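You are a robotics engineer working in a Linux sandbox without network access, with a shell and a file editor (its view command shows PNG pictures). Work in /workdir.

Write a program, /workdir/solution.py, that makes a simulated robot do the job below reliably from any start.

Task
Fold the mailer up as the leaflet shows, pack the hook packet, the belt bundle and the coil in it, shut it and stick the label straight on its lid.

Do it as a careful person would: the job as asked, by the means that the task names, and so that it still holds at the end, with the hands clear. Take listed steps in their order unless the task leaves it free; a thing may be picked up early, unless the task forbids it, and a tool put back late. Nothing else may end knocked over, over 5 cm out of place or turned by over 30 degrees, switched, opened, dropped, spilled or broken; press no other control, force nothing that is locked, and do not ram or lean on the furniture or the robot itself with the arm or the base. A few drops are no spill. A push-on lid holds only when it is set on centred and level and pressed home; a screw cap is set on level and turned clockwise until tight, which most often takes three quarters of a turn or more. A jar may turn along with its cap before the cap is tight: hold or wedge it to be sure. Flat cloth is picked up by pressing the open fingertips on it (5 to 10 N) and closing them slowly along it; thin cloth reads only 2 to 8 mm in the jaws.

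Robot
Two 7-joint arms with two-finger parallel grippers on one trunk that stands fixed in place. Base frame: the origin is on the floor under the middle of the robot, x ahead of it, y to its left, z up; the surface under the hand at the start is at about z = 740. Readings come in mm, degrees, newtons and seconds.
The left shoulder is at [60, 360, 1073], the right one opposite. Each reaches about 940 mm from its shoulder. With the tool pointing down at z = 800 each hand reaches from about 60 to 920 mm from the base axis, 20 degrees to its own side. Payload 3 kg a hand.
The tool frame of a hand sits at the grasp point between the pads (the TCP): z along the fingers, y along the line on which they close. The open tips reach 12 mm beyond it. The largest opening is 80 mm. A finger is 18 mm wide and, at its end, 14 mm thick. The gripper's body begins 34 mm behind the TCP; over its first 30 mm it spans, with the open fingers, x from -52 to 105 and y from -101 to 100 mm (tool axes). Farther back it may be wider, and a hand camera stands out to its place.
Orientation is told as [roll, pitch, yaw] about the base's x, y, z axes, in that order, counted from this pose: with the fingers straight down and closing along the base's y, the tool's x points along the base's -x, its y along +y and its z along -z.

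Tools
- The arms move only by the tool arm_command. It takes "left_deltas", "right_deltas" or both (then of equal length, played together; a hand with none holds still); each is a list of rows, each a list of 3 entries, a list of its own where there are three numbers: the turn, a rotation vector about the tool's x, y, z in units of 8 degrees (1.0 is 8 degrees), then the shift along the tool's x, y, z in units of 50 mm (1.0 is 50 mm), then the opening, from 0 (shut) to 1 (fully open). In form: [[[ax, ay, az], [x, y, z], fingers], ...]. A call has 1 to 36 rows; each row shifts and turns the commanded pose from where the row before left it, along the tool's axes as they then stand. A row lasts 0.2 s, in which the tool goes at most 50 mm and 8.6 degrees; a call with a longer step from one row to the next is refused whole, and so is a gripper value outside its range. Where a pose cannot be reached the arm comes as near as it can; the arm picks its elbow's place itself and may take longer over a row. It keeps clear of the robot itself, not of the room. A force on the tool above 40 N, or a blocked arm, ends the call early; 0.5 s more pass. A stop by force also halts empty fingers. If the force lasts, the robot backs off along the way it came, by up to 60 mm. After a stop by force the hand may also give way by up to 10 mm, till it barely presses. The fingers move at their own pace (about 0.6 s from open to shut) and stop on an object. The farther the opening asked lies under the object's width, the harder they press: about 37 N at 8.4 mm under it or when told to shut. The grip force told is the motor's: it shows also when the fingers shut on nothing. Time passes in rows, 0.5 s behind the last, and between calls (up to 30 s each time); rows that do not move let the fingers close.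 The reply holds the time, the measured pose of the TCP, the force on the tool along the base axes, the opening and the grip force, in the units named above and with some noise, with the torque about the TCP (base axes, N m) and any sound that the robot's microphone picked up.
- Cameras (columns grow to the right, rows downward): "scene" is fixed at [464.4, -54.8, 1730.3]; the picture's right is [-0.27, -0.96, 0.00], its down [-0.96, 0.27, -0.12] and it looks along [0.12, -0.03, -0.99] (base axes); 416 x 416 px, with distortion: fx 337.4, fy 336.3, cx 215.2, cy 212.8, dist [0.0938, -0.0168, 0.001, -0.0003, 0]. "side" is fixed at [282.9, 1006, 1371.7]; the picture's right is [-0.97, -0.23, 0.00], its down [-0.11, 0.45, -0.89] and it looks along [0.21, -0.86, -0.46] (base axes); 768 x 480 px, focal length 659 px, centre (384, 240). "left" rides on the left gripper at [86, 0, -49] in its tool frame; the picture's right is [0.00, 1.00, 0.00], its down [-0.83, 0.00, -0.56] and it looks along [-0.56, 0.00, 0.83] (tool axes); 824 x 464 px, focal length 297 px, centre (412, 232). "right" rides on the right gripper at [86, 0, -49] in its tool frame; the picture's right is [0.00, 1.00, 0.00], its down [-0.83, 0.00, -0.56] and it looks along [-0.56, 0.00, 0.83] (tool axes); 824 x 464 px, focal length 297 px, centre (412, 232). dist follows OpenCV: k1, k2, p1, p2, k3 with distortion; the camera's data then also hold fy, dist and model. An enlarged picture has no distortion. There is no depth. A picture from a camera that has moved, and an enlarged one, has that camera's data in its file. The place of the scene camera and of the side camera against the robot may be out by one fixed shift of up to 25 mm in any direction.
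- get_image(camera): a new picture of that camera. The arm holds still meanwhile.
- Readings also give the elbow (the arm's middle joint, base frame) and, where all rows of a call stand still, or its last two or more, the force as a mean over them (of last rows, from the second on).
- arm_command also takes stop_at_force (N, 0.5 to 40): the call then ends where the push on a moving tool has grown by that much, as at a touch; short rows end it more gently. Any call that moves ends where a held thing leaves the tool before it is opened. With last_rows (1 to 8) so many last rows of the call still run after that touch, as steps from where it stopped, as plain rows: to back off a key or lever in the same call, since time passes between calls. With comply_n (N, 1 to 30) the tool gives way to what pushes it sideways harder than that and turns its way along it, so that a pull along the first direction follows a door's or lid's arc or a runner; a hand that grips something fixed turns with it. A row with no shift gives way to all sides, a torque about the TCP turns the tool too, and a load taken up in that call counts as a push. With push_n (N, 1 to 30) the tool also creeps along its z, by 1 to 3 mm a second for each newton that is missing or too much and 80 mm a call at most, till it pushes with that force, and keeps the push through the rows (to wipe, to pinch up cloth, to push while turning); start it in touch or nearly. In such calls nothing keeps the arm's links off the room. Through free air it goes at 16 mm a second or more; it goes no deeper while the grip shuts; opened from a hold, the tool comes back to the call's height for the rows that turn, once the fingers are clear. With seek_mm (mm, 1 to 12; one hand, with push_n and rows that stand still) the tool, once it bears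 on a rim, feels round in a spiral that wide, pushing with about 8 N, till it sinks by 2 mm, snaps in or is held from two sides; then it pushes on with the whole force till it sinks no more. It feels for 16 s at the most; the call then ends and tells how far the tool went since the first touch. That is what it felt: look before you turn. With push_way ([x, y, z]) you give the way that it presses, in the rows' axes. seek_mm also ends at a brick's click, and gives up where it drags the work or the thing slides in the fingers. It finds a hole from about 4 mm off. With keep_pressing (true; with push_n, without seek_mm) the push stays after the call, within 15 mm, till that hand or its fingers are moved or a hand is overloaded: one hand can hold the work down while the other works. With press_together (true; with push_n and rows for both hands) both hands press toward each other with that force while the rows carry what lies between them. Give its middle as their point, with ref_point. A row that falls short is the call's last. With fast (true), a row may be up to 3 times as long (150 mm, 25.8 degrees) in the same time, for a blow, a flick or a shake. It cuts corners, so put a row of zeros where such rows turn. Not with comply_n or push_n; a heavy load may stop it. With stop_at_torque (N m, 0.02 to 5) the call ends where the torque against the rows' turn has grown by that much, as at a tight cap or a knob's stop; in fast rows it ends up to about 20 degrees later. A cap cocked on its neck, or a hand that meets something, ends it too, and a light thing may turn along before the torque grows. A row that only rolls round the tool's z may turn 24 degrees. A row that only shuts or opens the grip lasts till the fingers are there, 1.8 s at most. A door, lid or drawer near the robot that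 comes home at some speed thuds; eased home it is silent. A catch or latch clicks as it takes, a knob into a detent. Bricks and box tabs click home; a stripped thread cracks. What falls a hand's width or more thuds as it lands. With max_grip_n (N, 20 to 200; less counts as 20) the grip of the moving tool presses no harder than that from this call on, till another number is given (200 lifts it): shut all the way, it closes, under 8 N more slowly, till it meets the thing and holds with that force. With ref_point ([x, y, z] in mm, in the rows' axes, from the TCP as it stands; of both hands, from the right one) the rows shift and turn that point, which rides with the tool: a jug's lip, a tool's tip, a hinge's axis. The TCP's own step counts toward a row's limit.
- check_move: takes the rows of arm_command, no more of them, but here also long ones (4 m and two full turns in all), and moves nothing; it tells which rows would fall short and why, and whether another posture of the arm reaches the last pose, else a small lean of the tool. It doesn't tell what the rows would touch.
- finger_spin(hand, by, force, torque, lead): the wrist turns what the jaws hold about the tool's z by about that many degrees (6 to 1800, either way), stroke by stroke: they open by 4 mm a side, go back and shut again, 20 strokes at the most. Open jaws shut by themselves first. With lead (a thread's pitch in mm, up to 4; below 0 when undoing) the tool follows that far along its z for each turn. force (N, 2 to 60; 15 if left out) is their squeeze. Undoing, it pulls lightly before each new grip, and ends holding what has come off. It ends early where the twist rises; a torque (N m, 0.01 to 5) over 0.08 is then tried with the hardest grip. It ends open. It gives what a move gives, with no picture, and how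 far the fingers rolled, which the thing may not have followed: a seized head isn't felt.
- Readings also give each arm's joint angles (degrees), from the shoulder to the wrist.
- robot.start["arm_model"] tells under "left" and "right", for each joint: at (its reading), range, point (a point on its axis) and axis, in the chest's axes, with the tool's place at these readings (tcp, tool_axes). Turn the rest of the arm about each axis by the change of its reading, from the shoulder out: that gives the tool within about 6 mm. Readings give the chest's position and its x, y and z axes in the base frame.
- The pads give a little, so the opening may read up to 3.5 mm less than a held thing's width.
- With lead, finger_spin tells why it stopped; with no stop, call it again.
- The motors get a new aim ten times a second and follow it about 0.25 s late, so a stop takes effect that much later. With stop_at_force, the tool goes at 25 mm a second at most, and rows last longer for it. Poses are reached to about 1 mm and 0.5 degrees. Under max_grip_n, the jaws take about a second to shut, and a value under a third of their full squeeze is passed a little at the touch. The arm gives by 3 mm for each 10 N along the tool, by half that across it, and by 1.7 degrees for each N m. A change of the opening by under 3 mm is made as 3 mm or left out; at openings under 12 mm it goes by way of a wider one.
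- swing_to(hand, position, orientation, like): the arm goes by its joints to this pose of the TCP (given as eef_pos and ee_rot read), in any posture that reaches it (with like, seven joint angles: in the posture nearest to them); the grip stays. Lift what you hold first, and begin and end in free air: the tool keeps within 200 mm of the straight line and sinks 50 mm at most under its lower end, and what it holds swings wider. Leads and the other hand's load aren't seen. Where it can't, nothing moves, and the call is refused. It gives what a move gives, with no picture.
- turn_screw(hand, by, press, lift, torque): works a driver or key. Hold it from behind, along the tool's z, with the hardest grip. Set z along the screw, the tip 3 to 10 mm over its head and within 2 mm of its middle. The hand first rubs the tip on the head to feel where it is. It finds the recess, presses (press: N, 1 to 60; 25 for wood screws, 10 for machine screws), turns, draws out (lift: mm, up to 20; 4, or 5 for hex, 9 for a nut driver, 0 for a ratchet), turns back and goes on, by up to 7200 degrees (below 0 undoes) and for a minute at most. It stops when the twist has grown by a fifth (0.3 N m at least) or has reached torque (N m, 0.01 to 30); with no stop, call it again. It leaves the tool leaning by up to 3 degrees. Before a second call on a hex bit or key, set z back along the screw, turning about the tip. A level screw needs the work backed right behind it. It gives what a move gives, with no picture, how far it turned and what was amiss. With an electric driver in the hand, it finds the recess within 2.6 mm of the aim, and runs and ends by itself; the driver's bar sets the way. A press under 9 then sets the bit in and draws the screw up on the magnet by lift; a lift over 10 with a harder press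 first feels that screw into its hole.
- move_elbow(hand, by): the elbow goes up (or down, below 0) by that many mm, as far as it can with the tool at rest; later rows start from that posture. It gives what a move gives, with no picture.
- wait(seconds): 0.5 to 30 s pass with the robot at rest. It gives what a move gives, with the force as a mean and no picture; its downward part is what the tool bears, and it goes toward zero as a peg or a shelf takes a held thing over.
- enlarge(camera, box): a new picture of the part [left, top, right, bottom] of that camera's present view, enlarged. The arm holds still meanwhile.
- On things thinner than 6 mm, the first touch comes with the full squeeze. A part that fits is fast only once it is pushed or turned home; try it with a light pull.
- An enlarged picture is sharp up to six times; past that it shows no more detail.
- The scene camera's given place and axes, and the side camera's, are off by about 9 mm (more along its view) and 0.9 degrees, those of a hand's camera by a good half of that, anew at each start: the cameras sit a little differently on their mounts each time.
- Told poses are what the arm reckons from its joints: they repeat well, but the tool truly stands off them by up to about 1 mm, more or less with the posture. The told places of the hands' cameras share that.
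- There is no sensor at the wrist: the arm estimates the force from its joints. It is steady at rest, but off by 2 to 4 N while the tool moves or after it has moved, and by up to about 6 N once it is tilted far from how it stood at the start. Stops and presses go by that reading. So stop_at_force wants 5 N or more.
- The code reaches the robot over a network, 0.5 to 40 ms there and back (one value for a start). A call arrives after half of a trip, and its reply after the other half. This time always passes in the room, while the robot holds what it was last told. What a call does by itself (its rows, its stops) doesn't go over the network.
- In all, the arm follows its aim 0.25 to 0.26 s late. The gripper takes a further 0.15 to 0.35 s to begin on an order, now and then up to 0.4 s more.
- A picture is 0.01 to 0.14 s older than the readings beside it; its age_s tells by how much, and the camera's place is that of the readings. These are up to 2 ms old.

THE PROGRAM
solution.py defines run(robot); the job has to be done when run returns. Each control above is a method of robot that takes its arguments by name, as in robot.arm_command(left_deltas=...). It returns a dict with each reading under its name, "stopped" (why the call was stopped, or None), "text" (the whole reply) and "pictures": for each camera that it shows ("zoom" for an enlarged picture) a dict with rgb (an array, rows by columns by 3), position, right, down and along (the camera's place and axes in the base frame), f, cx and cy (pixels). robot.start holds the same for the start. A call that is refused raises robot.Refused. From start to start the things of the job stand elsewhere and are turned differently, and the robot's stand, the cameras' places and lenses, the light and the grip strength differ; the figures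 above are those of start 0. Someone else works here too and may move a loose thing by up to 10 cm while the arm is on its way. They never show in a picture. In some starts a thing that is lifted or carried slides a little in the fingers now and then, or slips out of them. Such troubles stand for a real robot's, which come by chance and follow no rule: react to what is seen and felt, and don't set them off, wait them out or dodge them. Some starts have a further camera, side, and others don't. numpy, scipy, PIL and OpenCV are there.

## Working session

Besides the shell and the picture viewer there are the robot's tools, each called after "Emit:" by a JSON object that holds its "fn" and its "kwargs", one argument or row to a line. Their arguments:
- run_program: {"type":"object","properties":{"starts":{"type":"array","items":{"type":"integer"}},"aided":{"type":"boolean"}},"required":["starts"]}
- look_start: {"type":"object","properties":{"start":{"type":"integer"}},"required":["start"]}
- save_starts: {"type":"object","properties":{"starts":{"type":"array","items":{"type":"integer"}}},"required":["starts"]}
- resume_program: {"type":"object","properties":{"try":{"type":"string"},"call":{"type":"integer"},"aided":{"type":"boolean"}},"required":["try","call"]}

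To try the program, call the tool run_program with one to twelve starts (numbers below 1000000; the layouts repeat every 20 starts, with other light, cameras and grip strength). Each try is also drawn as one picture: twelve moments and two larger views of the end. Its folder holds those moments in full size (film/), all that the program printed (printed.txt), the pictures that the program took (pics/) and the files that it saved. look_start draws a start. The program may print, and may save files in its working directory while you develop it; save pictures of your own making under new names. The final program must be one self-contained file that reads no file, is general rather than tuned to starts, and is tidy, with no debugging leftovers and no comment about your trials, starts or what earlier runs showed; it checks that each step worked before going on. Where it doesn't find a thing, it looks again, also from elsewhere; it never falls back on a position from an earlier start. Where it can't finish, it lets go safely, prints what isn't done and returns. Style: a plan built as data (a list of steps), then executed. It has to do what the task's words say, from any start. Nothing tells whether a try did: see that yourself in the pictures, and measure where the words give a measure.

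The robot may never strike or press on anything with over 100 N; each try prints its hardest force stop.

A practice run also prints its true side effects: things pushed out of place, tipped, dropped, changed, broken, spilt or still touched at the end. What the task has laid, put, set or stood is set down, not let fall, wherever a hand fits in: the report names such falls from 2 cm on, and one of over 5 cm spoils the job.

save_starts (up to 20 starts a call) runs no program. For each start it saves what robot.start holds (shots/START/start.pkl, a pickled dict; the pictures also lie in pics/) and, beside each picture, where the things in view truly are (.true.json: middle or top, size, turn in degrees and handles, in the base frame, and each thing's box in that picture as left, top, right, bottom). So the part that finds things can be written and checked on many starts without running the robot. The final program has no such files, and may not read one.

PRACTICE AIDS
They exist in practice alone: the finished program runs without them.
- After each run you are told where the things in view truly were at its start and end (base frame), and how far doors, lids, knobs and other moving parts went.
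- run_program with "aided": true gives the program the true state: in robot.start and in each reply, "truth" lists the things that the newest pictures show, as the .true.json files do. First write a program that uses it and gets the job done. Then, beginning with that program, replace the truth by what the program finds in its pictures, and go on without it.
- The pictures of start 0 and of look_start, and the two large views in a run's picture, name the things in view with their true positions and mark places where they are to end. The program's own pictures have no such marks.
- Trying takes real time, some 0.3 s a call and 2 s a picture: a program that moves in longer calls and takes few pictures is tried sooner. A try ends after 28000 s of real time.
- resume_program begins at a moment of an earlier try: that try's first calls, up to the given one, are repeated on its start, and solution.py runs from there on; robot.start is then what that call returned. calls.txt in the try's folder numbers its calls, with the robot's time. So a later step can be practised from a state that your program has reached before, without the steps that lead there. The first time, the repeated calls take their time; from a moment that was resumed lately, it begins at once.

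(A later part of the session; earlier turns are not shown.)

```bash
cd /workdir && cat src/*.py > solution.py && diff solution.py runs/095_start140/solution.py && echo same; wc -l solution.py; python3 -m py_compile solution.py && echo ok; ls runs | tail -5; ls runs/095_start140
```

```text
same
1859 solution.py
ok
103_start143
104_start143
105_start143
106_start143
107_start143
calls.txt
film
film.png
pics
printed.txt
solution.py
```

View /workdir/runs/095_start140/film.png

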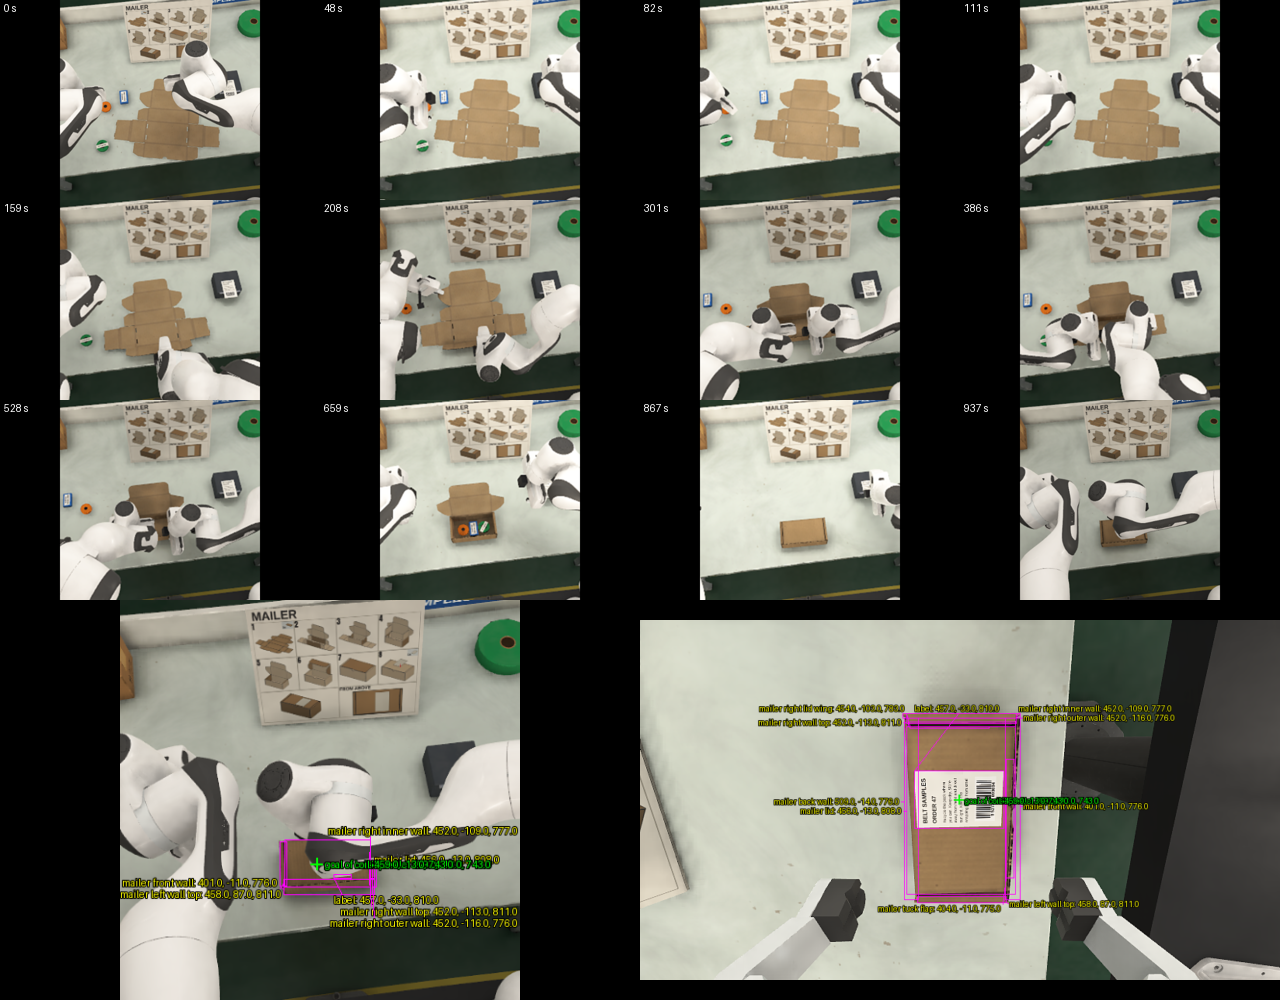

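Emit:
{"fn": "run_program", "kwargs": {
  "starts": [152,153,154,155,156,157,158,159,160,161,162,163]
}}

```text
start 152: the program ran to its end; ended at 925 s after 365 calls; force stops 0; side effects: none; picture: runs/108_start152/film.png
truly, at the start (base frame, mm): mailer middle [588.0, 99.0, 741.0], turned -68.0 degrees; hook packet middle [556.0, 401.0, 748.0], turned -132.0 degrees; mailer inside top [591.0, 101.0, 743.0], turned -68.0 degrees; belt bundle middle [452.0, 482.0, 748.0], turned -175.0 degrees; coil middle [659.0, 426.0, 748.0], turned 76.0 degrees; label middle [487.0, -352.0, 815.0], turned -81.0 degrees; mailer right front ear middle [552.0, -48.0, 741.0], turned to -0.0 degrees (shut 90.0, open 0.0); mailer right outer wall middle [639.0, -29.0, 741.0], turned to -0.0 degrees (shut 90.0, open 0.0); mailer front wall middle [506.0, 67.0, 741.0], turned to 0.0 degrees (shut 90.0, open 0.0); mailer right wall top middle [653.0, -64.0, 741.0], turned to 0.0 degrees (shut 90.0, open 0.0); mailer right inner wall middle [666.0, -99.0, 741.0], turned to 0.0 degrees (shut 90.0, open 0.0); mailer right back ear middle [714.0, 16.0, 741.0], turned to 0.0 degrees (shut 90.0, open 0.0); mailer back wall middle [670.0, 132.0, 741.0], turned to -0.0 degrees (shut 90.0, open 0.0); mailer left inner wall middle [509.0, 298.0, 741.0], turned to 0.0 degrees (shut 90.0, open 0.0); mailer left front ear middle [461.0, 183.0, 741.0], turned to -0.0 degrees (shut 90.0, open 0.0); mailer left wall top middle [523.0, 263.0, 741.0], turned to 0.0 degrees (shut 90.0, open 0.0)
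truly, at the end (base frame, mm): mailer middle [452.0, -13.0, 741.0], turned -92.0 degrees; hook packet middle [451.0, -18.0, 751.0], turned -3.0 degrees; mailer inside top [456.0, -14.0, 743.0], turned -92.0 degrees; belt bundle middle [451.0, -74.0, 751.0], turned -131.0 degrees; coil middle [453.0, 37.0, 751.0], turned 121.0 degrees; label middle [451.0, -35.0, 810.0], turned -92.0 degrees; mailer lid middle [453.0, -13.0, 808.0], turned to 91.5 degrees (shut 90.0, open 0.0); mailer right wall top middle [448.0, -113.0, 811.0], turned to 84.1 degrees (shut 90.0, open 0.0); mailer left wall top middle [457.0, 87.0, 811.0], turned to 85.4 degrees (shut 90.0, open 0.0); mailer right lid wing middle [450.0, -104.0, 783.0], turned to 92.0 degrees (shut 90.0, open 0.0); mailer back wall middle [506.0, -16.0, 776.0], turned to 91.0 degrees (shut 90.0, open 0.0); mailer front wall middle [398.0, -11.0, 776.0], turned to 89.3 degrees (shut 90.0, open 0.0); mailer tuck flap middle [401.0, -11.0, 775.0], turned to 88.1 degrees (shut 90.0, open 0.0); mailer right inner wall middle [448.0, -110.0, 777.0], turned to 95.3 degrees (shut 90.0, open 0.0); mailer right outer wall middle [448.0, -117.0, 776.0], turned to 89.6 degrees (shut 90.0, open 0.0); mailer right front ear middle [418.0, -112.0, 775.0], turned to 89.5 degrees (shut 90.0, open 0.0)
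truly, parts that move: mailer right front ear turns from 90 (shut) to 0 (open) degrees: -0 at the start, -0.1 to 160.4 on the way, 89.5 at the end; mailer right outer wall turns from 90 (shut) to 0 (open) degrees: -0 at the start, -3.8 to 90.4 on the way, 89.6 at the end; mailer front wall turns from 90 (shut) to 0 (open) degrees: 0 at the start, 0 to 126.4 on the way, 89.3 at the end; mailer right wall top turns from 90 (shut) to 0 (open) degrees: 0 at the start, -0.6 to 99.2 on the way, 84.1 at the end; mailer right inner wall turns from 90 (shut) to 0 (open) degrees: 0 at the start, 0 to 109.8 on the way, 95.3 at the end; mailer right back ear turns from 90 (shut) to 0 (open) degrees: 0 at the start, -61.9 to 146 on the way, 89.5 at the end; mailer back wall turns from 90 (shut) to 0 (open) degrees: -0 at the start, -0.5 to 91.1 on the way, 91 at the end; mailer left inner wall turns from 90 (shut) to 0 (open) degrees: 0 at the start, 0 to 106.6 on the way, 94 at the end
The mailer is folded, packed, shut and labelled.

start 153: the program ran to its end; ended at 1019 s after 409 calls; force stops 0; side effects: none; picture: runs/108_start153/film.png
truly, at the start (base frame, mm): mailer middle [554.0, 147.0, 741.0], turned -156.0 degrees; hook packet middle [368.0, 350.0, 748.0], turned -36.0 degrees; mailer inside top [556.0, 143.0, 743.0], turned -156.0 degrees; belt bundle middle [297.0, 188.0, 748.0], turned 166.0 degrees; coil middle [526.0, 367.0, 748.0], turned -145.0 degrees; label middle [577.0, -378.0, 815.0], turned -102.0 degrees; mailer right lid wing middle [517.0, -61.0, 741.0], turned to 0.0 degrees (shut 90.0, open 0.0); mailer right back ear middle [476.0, 17.0, 741.0], turned to 0.0 degrees (shut 90.0, open 0.0); mailer lid middle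 [625.0, -14.0, 741.0], turned to -0.0 degrees (shut 90.0, open 0.0); mailer right outer wall middle [428.0, 91.0, 741.0], turned to -0.0 degrees (shut 90.0, open 0.0); mailer front wall middle [519.0, 227.0, 741.0], turned to 0.0 degrees (shut 90.0, open 0.0); mailer left front ear middle [633.0, 276.0, 741.0], turned to -0.0 degrees (shut 90.0, open 0.0); mailer right wall top middle [393.0, 76.0, 741.0], turned to 0.0 degrees (shut 90.0, open 0.0); mailer back wall middle [590.0, 65.0, 741.0], turned to -0.0 degrees (shut 90.0, open 0.0); mailer right inner wall middle [359.0, 61.0, 741.0], turned to 0.0 degrees (shut 90.0, open 0.0); mailer tuck flap middle [658.0, -90.0, 741.0], turned to -0.0 degrees (shut 90.0, open 0.0)
truly, at the end (base frame, mm): mailer middle [455.0, -13.0, 741.0], turned -92.0 degrees; hook packet middle [457.0, -15.0, 751.0], turned -1.0 degrees; mailer inside top [459.0, -13.0, 743.0], turned -92.0 degrees; belt bundle middle [454.0, -66.0, 751.0], turned -148.0 degrees; coil middle [457.0, 40.0, 751.0], turned -103.0 degrees; label middle [455.0, -33.0, 810.0], turned -92.0 degrees; mailer lid middle [456.0, -13.0, 808.0], turned to 91.5 degrees (shut 90.0, open 0.0); mailer right wall top middle [453.0, -113.0, 811.0], turned to 81.8 degrees (shut 90.0, open 0.0); mailer left wall top middle [458.0, 87.0, 811.0], turned to 85.4 degrees (shut 90.0, open 0.0); mailer right lid wing middle [455.0, -104.0, 783.0], turned to 92.7 degrees (shut 90.0, open 0.0); mailer back wall middle [509.0, -15.0, 776.0], turned to 91.0 degrees (shut 90.0, open 0.0); mailer front wall middle [401.0, -12.0, 776.0], turned to 89.3 degrees (shut 90.0, open 0.0); mailer tuck flap middle [404.0, -12.0, 775.0], turned to 88.2 degrees (shut 90.0, open 0.0); mailer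 right inner wall middle [453.0, -109.0, 778.0], turned to 97.6 degrees (shut 90.0, open 0.0); mailer right outer wall middle [453.0, -117.0, 776.0], turned to 89.7 degrees (shut 90.0, open 0.0); mailer right front ear middle [422.0, -112.0, 775.0], turned to 89.5 degrees (shut 90.0, open 0.0)
truly, parts that move: mailer right lid wing turns from 90 (shut) to 0 (open) degrees: 0 at the start, -0.7 to 157.7 on the way, 92.7 at the end; mailer right back ear turns from 90 (shut) to 0 (open) degrees: 0 at the start, -61.7 to 148.2 on the way, 89.5 at the end; mailer lid turns from 90 (shut) to 0 (open) degrees: -0 at the start, -42.6 to 91.5 on the way, 91.5 at the end; mailer right outer wall turns from 90 (shut) to 0 (open) degrees: -0 at the start, -5.9 to 90.4 on the way, 89.7 at the end; mailer front wall turns from 90 (shut) to 0 (open) degrees: 0 at the start, 0 to 125.9 on the way, 89.3 at the end; mailer left front ear turns from 90 (shut) to 0 (open) degrees: -0 at the start, -0 to 162 on the way, 89.5 at the end; mailer right wall top turns from 90 (shut) to 0 (open) degrees: 0 at the start, -0.7 to 99.2 on the way, 81.8 at the end; mailer back wall turns from 90 (shut) to 0 (open) degrees: -0 at the start, -0.6 to 91.1 on the way, 91 at the end
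The mailer is folded, packed, shut and labelled.

start 154: the program ran to its end; ended at 1148 s after 430 calls; force stops 0; side effects: none; picture: runs/108_start154/film.png
truly, at the start (base frame, mm): mailer middle [604.0, -7.0, 741.0], turned 156.0 degrees; hook packet middle [704.0, 199.0, 748.0], turned -134.0 degrees; mailer inside top [602.0, -11.0, 743.0], turned 156.0 degrees; belt bundle middle [597.0, 343.0, 748.0], turned 29.0 degrees; coil middle [433.0, 246.0, 748.0], turned 62.0 degrees; label middle [431.0, -437.0, 815.0], turned -127.0 degrees; mailer left lid wing middle [640.0, -215.0, 741.0], turned to 0.0 degrees (shut 90.0, open 0.0); mailer tuck flap middle [499.0, -244.0, 741.0], turned to -0.0 degrees (shut 90.0, open 0.0); mailer lid middle [532.0, -168.0, 741.0], turned to -0.0 degrees (shut 90.0, open 0.0); mailer left back ear middle [681.0, -137.0, 741.0], turned to 0.0 degrees (shut 90.0, open 0.0); mailer back wall middle [568.0, -88.0, 741.0], turned to -0.0 degrees (shut 90.0, open 0.0); mailer right lid wing middle [425.0, -120.0, 741.0], turned to 0.0 degrees (shut 90.0, open 0.0); label feeder middle [461.0, -461.0, 777.0], turned -127.0 degrees; mailer right front ear middle [526.0, 122.0, 741.0], turned to -0.0 degrees (shut 90.0, open 0.0); mailer left outer wall middle [730.0, -63.0, 741.0], turned to -0.0 degrees (shut 90.0, open 0.0); mailer right back ear middle [455.0, -37.0, 741.0], turned to 0.0 degrees (shut 90.0, open 0.0)
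truly, at the end (base frame, mm): mailer middle [454.0, -12.0, 741.0], turned -93.0 degrees; hook packet middle [455.0, -15.0, 751.0], turned -3.0 degrees; mailer inside top [458.0, -12.0, 743.0], turned -93.0 degrees; belt bundle middle [453.0, -67.0, 751.0], turned 73.0 degrees; coil middle [458.0, 42.0, 751.0], turned 103.0 degrees; label middle [465.0, -31.0, 810.0], turned -86.0 degrees; mailer lid middle [455.0, -12.0, 808.0], turned to 91.5 degrees (shut 90.0, open 0.0); mailer right wall top middle [449.0, -112.0, 811.0], turned to 82.5 degrees (shut 90.0, open 0.0); mailer left wall top middle [460.0, 88.0, 811.0], turned to 87.9 degrees (shut 90.0, open 0.0); mailer back wall middle [508.0, -15.0, 776.0], turned to 91.0 degrees (shut 90.0, open 0.0); mailer front wall middle [400.0, -9.0, 776.0], turned to 89.3 degrees (shut 90.0, open 0.0); mailer tuck flap middle [403.0, -9.0, 775.0], turned to 88.2 degrees (shut 90.0, open 0.0); mailer left lid wing middle [461.0, 78.0, 783.0], turned to 94.2 degrees (shut 90.0, open 0.0); mailer right lid wing middle [451.0, -103.0, 783.0], turned to 93.1 degrees (shut 90.0, open 0.0); mailer right inner wall middle [449.0, -108.0, 777.0], turned to 96.9 degrees (shut 90.0, open 0.0); mailer left inner wall middle [459.0, 84.0, 777.0], turned to 91.5 degrees (shut 90.0, open 0.0)
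truly, parts that move: mailer left lid wing turns from 90 (shut) to 0 (open) degrees: 0 at the start, -1.8 to 162.7 on the way, 94.2 at the end; mailer tuck flap turns from 90 (shut) to 0 (open) degrees: -0 at the start, -0.7 to 131.2 on the way, 88.2 at the end; mailer lid turns from 90 (shut) to 0 (open) degrees: -0 at the start, -41 to 91.5 on the way, 91.5 at the end; mailer left back ear turns from 90 (shut) to 0 (open) degrees: 0 at the start, -67.3 to 152.5 on the way, 89.5 at the end; mailer back wall turns from 90 (shut) to 0 (open) degrees: -0 at the start, -0.6 to 92.6 on the way, 91 at the end; mailer right lid wing turns from 90 (shut) to 0 (open) degrees: 0 at the start, 0 to 158.8 on the way, 93.1 at the end; mailer right front ear turns from 90 (shut) to 0 (open) degrees: -0 at the start, -0.2 to 162.3 on the way, 89.5 at the end; mailer left outer wall turns from 90 (shut) to 0 (open) degrees: -0 at the start, -1 to 90.3 on the way, 89.6 at the end
Trouble at 'stick the label on': there is no label on the feeder
Trouble at 'stick the label on': there is no label on the feeder
Trouble at 'stick the label on': there is no label on the feeder
Gave up (the check does not hold). Not done: stick the label on.

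start 155: the program ran to its end; ended at 1019 s after 403 calls; force stops 1, the hardest at 40 N; side effects: none; picture: runs/108_start155/film.png
truly, at the start (base frame, mm): mailer middle [463.0, 67.0, 741.0], turned -157.0 degrees; hook packet middle [408.0, 275.0, 748.0], turned 156.0 degrees; mailer inside top [465.0, 64.0, 743.0], turned -157.0 degrees; belt bundle middle [312.0, 233.0, 748.0], turned -6.0 degrees; coil middle [306.0, 413.0, 748.0], turned 140.0 degrees; label middle [587.0, -323.0, 815.0], turned -126.0 degrees; mailer front wall middle [429.0, 149.0, 741.0], turned to 0.0 degrees (shut 90.0, open 0.0); mailer left front ear middle [544.0, 195.0, 741.0], turned to -0.0 degrees (shut 90.0, open 0.0); mailer lid middle [531.0, -95.0, 741.0], turned to -0.0 degrees (shut 90.0, open 0.0); mailer tuck flap middle [563.0, -171.0, 741.0], turned to -0.0 degrees (shut 90.0, open 0.0); mailer left lid wing middle [639.0, -49.0, 741.0], turned to 0.0 degrees (shut 90.0, open 0.0); mailer back wall middle [497.0, -15.0, 741.0], turned to -0.0 degrees (shut 90.0, open 0.0); mailer right lid wing middle [422.0, -140.0, 741.0], turned to 0.0 degrees (shut 90.0, open 0.0); mailer left outer wall middle [590.0, 120.0, 741.0], turned to -0.0 degrees (shut 90.0, open 0.0); mailer right front ear middle [315.0, 100.0, 741.0], turned to -0.0 degrees (shut 90.0, open 0.0); mailer left wall top middle [625.0, 135.0, 741.0], turned to 0.0 degrees (shut 90.0, open 0.0)
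truly, at the end (base frame, mm): mailer middle [462.0, -14.0, 741.0], turned -92.0 degrees; hook packet middle [463.0, -19.0, 751.0], turned 178.0 degrees; mailer inside top [466.0, -14.0, 743.0], turned -92.0 degrees; belt bundle middle [460.0, -73.0, 751.0], turned 36.0 degrees; coil middle [465.0, 38.0, 751.0], turned -177.0 degrees; label middle [460.0, -36.0, 810.0], turned -92.0 degrees; mailer lid middle [462.0, -14.0, 809.0], turned to 91.1 degrees (shut 90.0, open 0.0); mailer right wall top middle [459.0, -114.0, 811.0], turned to 82.9 degrees (shut 90.0, open 0.0); mailer left wall top middle [465.0, 86.0, 811.0], turned to 85.3 degrees (shut 90.0, open 0.0); mailer right lid wing middle [461.0, -104.0, 783.0], turned to 93.4 degrees (shut 90.0, open 0.0); mailer back wall middle [515.0, -16.0, 776.0], turned to 91.0 degrees (shut 90.0, open 0.0); mailer tuck flap middle [410.0, -12.0, 776.0], turned to 88.5 degrees (shut 90.0, open 0.0); mailer front wall middle [407.0, -12.0, 776.0], turned to 89.4 degrees (shut 90.0, open 0.0); mailer right inner wall middle [459.0, -110.0, 777.0], turned to 96.4 degrees (shut 90.0, open 0.0); mailer right outer wall middle [459.0, -117.0, 776.0], turned to 89.6 degrees (shut 90.0, open 0.0); mailer right front ear middle [428.0, -113.0, 775.0], turned to 89.5 degrees (shut 90.0, open 0.0)
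truly, parts that move: mailer front wall turns from 90 (shut) to 0 (open) degrees: 0 at the start, 0 to 127.1 on the way, 89.4 at the end; mailer left front ear turns from 90 (shut) to 0 (open) degrees: -0 at the start, -0.3 to 162 on the way, 89.5 at the end; mailer lid turns from 90 (shut) to 0 (open) degrees: -0 at the start, -41.2 to 91.5 on the way, 91.1 at the end; mailer tuck flap turns from 90 (shut) to 0 (open) degrees: -0 at the start, -0.3 to 131.2 on the way, 88.5 at the end; mailer left lid wing turns from 90 (shut) to 0 (open) degrees: 0 at the start, -1.9 to 159.7 on the way, 93.8 at the end; mailer back wall turns from 90 (shut) to 0 (open) degrees: -0 at the start, -0.6 to 91.9 on the way, 91 at the end; mailer right lid wing turns from 90 (shut) to 0 (open) degrees: 0 at the start, -0.7 to 159.1 on the way, 93.4 at the end; mailer left outer wall turns from 90 (shut) to 0 (open) degrees: -0 at the start, -0.7 to 90.3 on the way, 89.6 at the end
Trouble at 'stick the label on': the label is still on the feeder
The mailer is folded, packed, shut and labelled.

start 156: the program ran to its end; ended at 1115 s after 455 calls; force stops 0; side effects: none; picture: runs/108_start156/film.png
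truly, at the start (base frame, mm): mailer middle [545.0, -76.0, 741.0], turned -48.0 degrees; hook packet middle [800.0, 319.0, 748.0], turned -174.0 degrees; mailer inside top [548.0, -74.0, 743.0], turned -48.0 degrees; belt bundle middle [548.0, 352.0, 748.0], turned 126.0 degrees; coil middle [490.0, 163.0, 748.0], turned -12.0 degrees; label middle [498.0, -383.0, 815.0], turned -110.0 degrees; mailer right front ear middle [562.0, -227.0, 741.0], turned to -0.0 degrees (shut 90.0, open 0.0); mailer front wall middle [479.0, -135.0, 741.0], turned to 0.0 degrees (shut 90.0, open 0.0); label feeder middle [534.0, -396.0, 777.0], turned -110.0 degrees; mailer right outer wall middle [637.0, -179.0, 741.0], turned to -0.0 degrees (shut 90.0, open 0.0); mailer right wall top middle [662.0, -207.0, 741.0], turned to 0.0 degrees (shut 90.0, open 0.0); mailer right inner wall middle [687.0, -235.0, 741.0], turned to 0.0 degrees (shut 90.0, open 0.0); mailer left inner wall middle [402.0, 83.0, 741.0], turned to -0.0 degrees (shut 90.0, open 0.0); mailer left lid wing middle [597.0, 128.0, 741.0], turned to 0.0 degrees (shut 90.0, open 0.0); mailer left back ear middle [527.0, 74.0, 741.0], turned to 0.0 degrees (shut 90.0, open 0.0); mailer left wall top middle [427.0, 55.0, 741.0], turned to -0.0 degrees (shut 90.0, open 0.0)
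truly, at the end (base frame, mm): mailer middle [459.0, -13.0, 741.0], turned -93.0 degrees; hook packet middle [460.0, -15.0, 751.0], turned 178.0 degrees; mailer inside top [463.0, -14.0, 743.0], turned -93.0 degrees; belt bundle middle [457.0, -67.0, 751.0], turned 168.0 degrees; coil middle [461.0, 40.0, 751.0], turned 32.0 degrees; label middle [456.0, -33.0, 810.0], turned -93.0 degrees; mailer lid middle [459.0, -13.0, 809.0], turned to 90.9 degrees (shut 90.0, open 0.0); mailer right wall top middle [454.0, -113.0, 811.0], turned to 82.5 degrees (shut 90.0, open 0.0); mailer left wall top middle [463.0, 87.0, 811.0], turned to 86.0 degrees (shut 90.0, open 0.0); mailer right lid wing middle [456.0, -103.0, 783.0], turned to 94.4 degrees (shut 90.0, open 0.0); mailer back wall middle [512.0, -16.0, 776.0], turned to 90.9 degrees (shut 90.0, open 0.0); mailer tuck flap middle [407.0, -11.0, 776.0], turned to 88.7 degrees (shut 90.0, open 0.0); mailer front wall middle [404.0, -11.0, 776.0], turned to 89.4 degrees (shut 90.0, open 0.0); mailer right inner wall middle [454.0, -110.0, 777.0], turned to 96.9 degrees (shut 90.0, open 0.0); mailer right outer wall middle [454.0, -117.0, 776.0], turned to 89.6 degrees (shut 90.0, open 0.0); mailer left lid wing middle [465.0, 76.0, 783.0], turned to 94.8 degrees (shut 90.0, open 0.0)
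truly, parts that move: mailer right front ear turns from 90 (shut) to 0 (open) degrees: -0 at the start, -0 to 161 on the way, 89.5 at the end; mailer front wall turns from 90 (shut) to 0 (open) degrees: 0 at the start, 0 to 126.1 on the way, 89.4 at the end; mailer right outer wall turns from 90 (shut) to 0 (open) degrees: -0 at the start, -1.4 to 90.3 on the way, 89.6 at the end; mailer right wall top turns from 90 (shut) to 0 (open) degrees: 0 at the start, -0.8 to 84.3 on the way, 82.5 at the end; mailer right inner wall turns from 90 (shut) to 0 (open) degrees: 0 at the start, 0 to 118.8 on the way, 96.9 at the end; mailer left inner wall turns from 90 (shut) to 0 (open) degrees: -0 at the start, -0 to 107.6 on the way, 93.4 at the end; mailer left lid wing turns from 90 (shut) to 0 (open) degrees: 0 at the start, 0 to 161.1 on the way, 94.8 at the end; mailer left back ear turns from 90 (shut) to 0 (open) degrees: 0 at the start, -18.3 to 144.7 on the way, 89.5 at the end
The mailer is folded, packed, shut and labelled.

start 157: the program ran to its end; ended at 955 s after 374 calls; force stops 0; side effects: none; picture: runs/108_start157/film.png
truly, at the start (base frame, mm): mailer middle [413.0, 147.0, 741.0], turned -130.0 degrees; hook packet middle [489.0, 439.0, 748.0], turned 76.0 degrees; mailer inside top [416.0, 144.0, 743.0], turned -130.0 degrees; belt bundle middle [378.0, 376.0, 748.0], turned -79.0 degrees; coil middle [666.0, 202.0, 748.0], turned -170.0 degrees; label middle [619.0, -325.0, 815.0], turned -67.0 degrees; mailer lid middle [547.0, 34.0, 741.0], turned to -0.0 degrees (shut 90.0, open 0.0); mailer tuck flap middle [611.0, -20.0, 741.0], turned to -0.0 degrees (shut 90.0, open 0.0); mailer left front ear middle [427.0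, 298.0, 741.0], turned to -0.0 degrees (shut 90.0, open 0.0); mailer right lid wing middle [471.0, -56.0, 741.0], turned to 0.0 degrees (shut 90.0, open 0.0); mailer back wall middle [481.0, 90.0, 741.0], turned to -0.0 degrees (shut 90.0, open 0.0); mailer right back ear middle [400.0, -4.0, 741.0], turned to 0.0 degrees (shut 90.0, open 0.0); mailer left lid wing middle [623.0, 124.0, 741.0], turned to 0.0 degrees (shut 90.0, open 0.0); mailer left wall top middle [527.0, 281.0, 741.0], turned to 0.0 degrees (shut 90.0, open 0.0); mailer left outer wall middle [502.0, 252.0, 741.0], turned to -0.0 degrees (shut 90.0, open 0.0); mailer front wall middle [346.0, 204.0, 741.0], turned to 0.0 degrees (shut 90.0, open 0.0)
truly, at the end (base frame, mm): mailer middle [457.0, -12.0, 741.0], turned -92.0 degrees; hook packet middle [457.0, -16.0, 751.0], turned 179.0 degrees; mailer inside top [461.0, -12.0, 743.0], turned -92.0 degrees; belt bundle middle [458.0, -69.0, 751.0], turned -34.0 degrees; coil middle [457.0, 39.0, 751.0], turned -125.0 degrees; label middle [458.0, -32.0, 810.0], turned -92.0 degrees; mailer lid middle [458.0, -12.0, 808.0], turned to 91.5 degrees (shut 90.0, open 0.0); mailer right wall top middle [454.0, -112.0, 811.0], turned to 82.4 degrees (shut 90.0, open 0.0); mailer left wall top middle [460.0, 88.0, 811.0], turned to 84.6 degrees (shut 90.0, open 0.0); mailer back wall middle [511.0, -14.0, 776.0], turned to 91.0 degrees (shut 90.0, open 0.0); mailer front wall middle [403.0, -11.0, 776.0], turned to 89.3 degrees (shut 90.0, open 0.0); mailer right lid wing middle [456.0, -104.0, 783.0], turned to 89.8 degrees (shut 90.0, open 0.0); mailer tuck flap middle [406.0, -11.0, 775.0], turned to 88.1 degrees (shut 90.0, open 0.0); mailer right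 inner wall middle [454.0, -109.0, 777.0], turned to 96.9 degrees (shut 90.0, open 0.0); mailer right outer wall middle [454.0, -116.0, 776.0], turned to 89.6 degrees (shut 90.0, open 0.0); mailer right front ear middle [424.0, -111.0, 775.0], turned to 89.5 degrees (shut 90.0, open 0.0)
truly, parts that move: mailer lid turns from 90 (shut) to 0 (open) degrees: -0 at the start, -41.9 to 91.5 on the way, 91.5 at the end; mailer tuck flap turns from 90 (shut) to 0 (open) degrees: -0 at the start, -0.4 to 128 on the way, 88.1 at the end; mailer left front ear turns from 90 (shut) to 0 (open) degrees: -0 at the start, -0 to 159.9 on the way, 89.5 at the end; mailer right lid wing turns from 90 (shut) to 0 (open) degrees: 0 at the start, -0.9 to 172 on the way, 89.8 at the end; mailer back wall turns from 90 (shut) to 0 (open) degrees: -0 at the start, -0.7 to 92.6 on the way, 91 at the end; mailer right back ear turns from 90 (shut) to 0 (open) degrees: 0 at the start, -67 to 150.6 on the way, 89.5 at the end; mailer left lid wing turns from 90 (shut) to 0 (open) degrees: 0 at the start, -1.4 to 148.4 on the way, 89.2 at the end; mailer left wall top turns from 90 (shut) to 0 (open) degrees: 0 at the start, 0 to 99.1 on the way, 84.6 at the end
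Trouble at 'pack the hook packet': stopped in row 13 (left hand): the held thing left the tool; the commanded pose is now the measured one
The mailer is folded, packed, shut and labelled.

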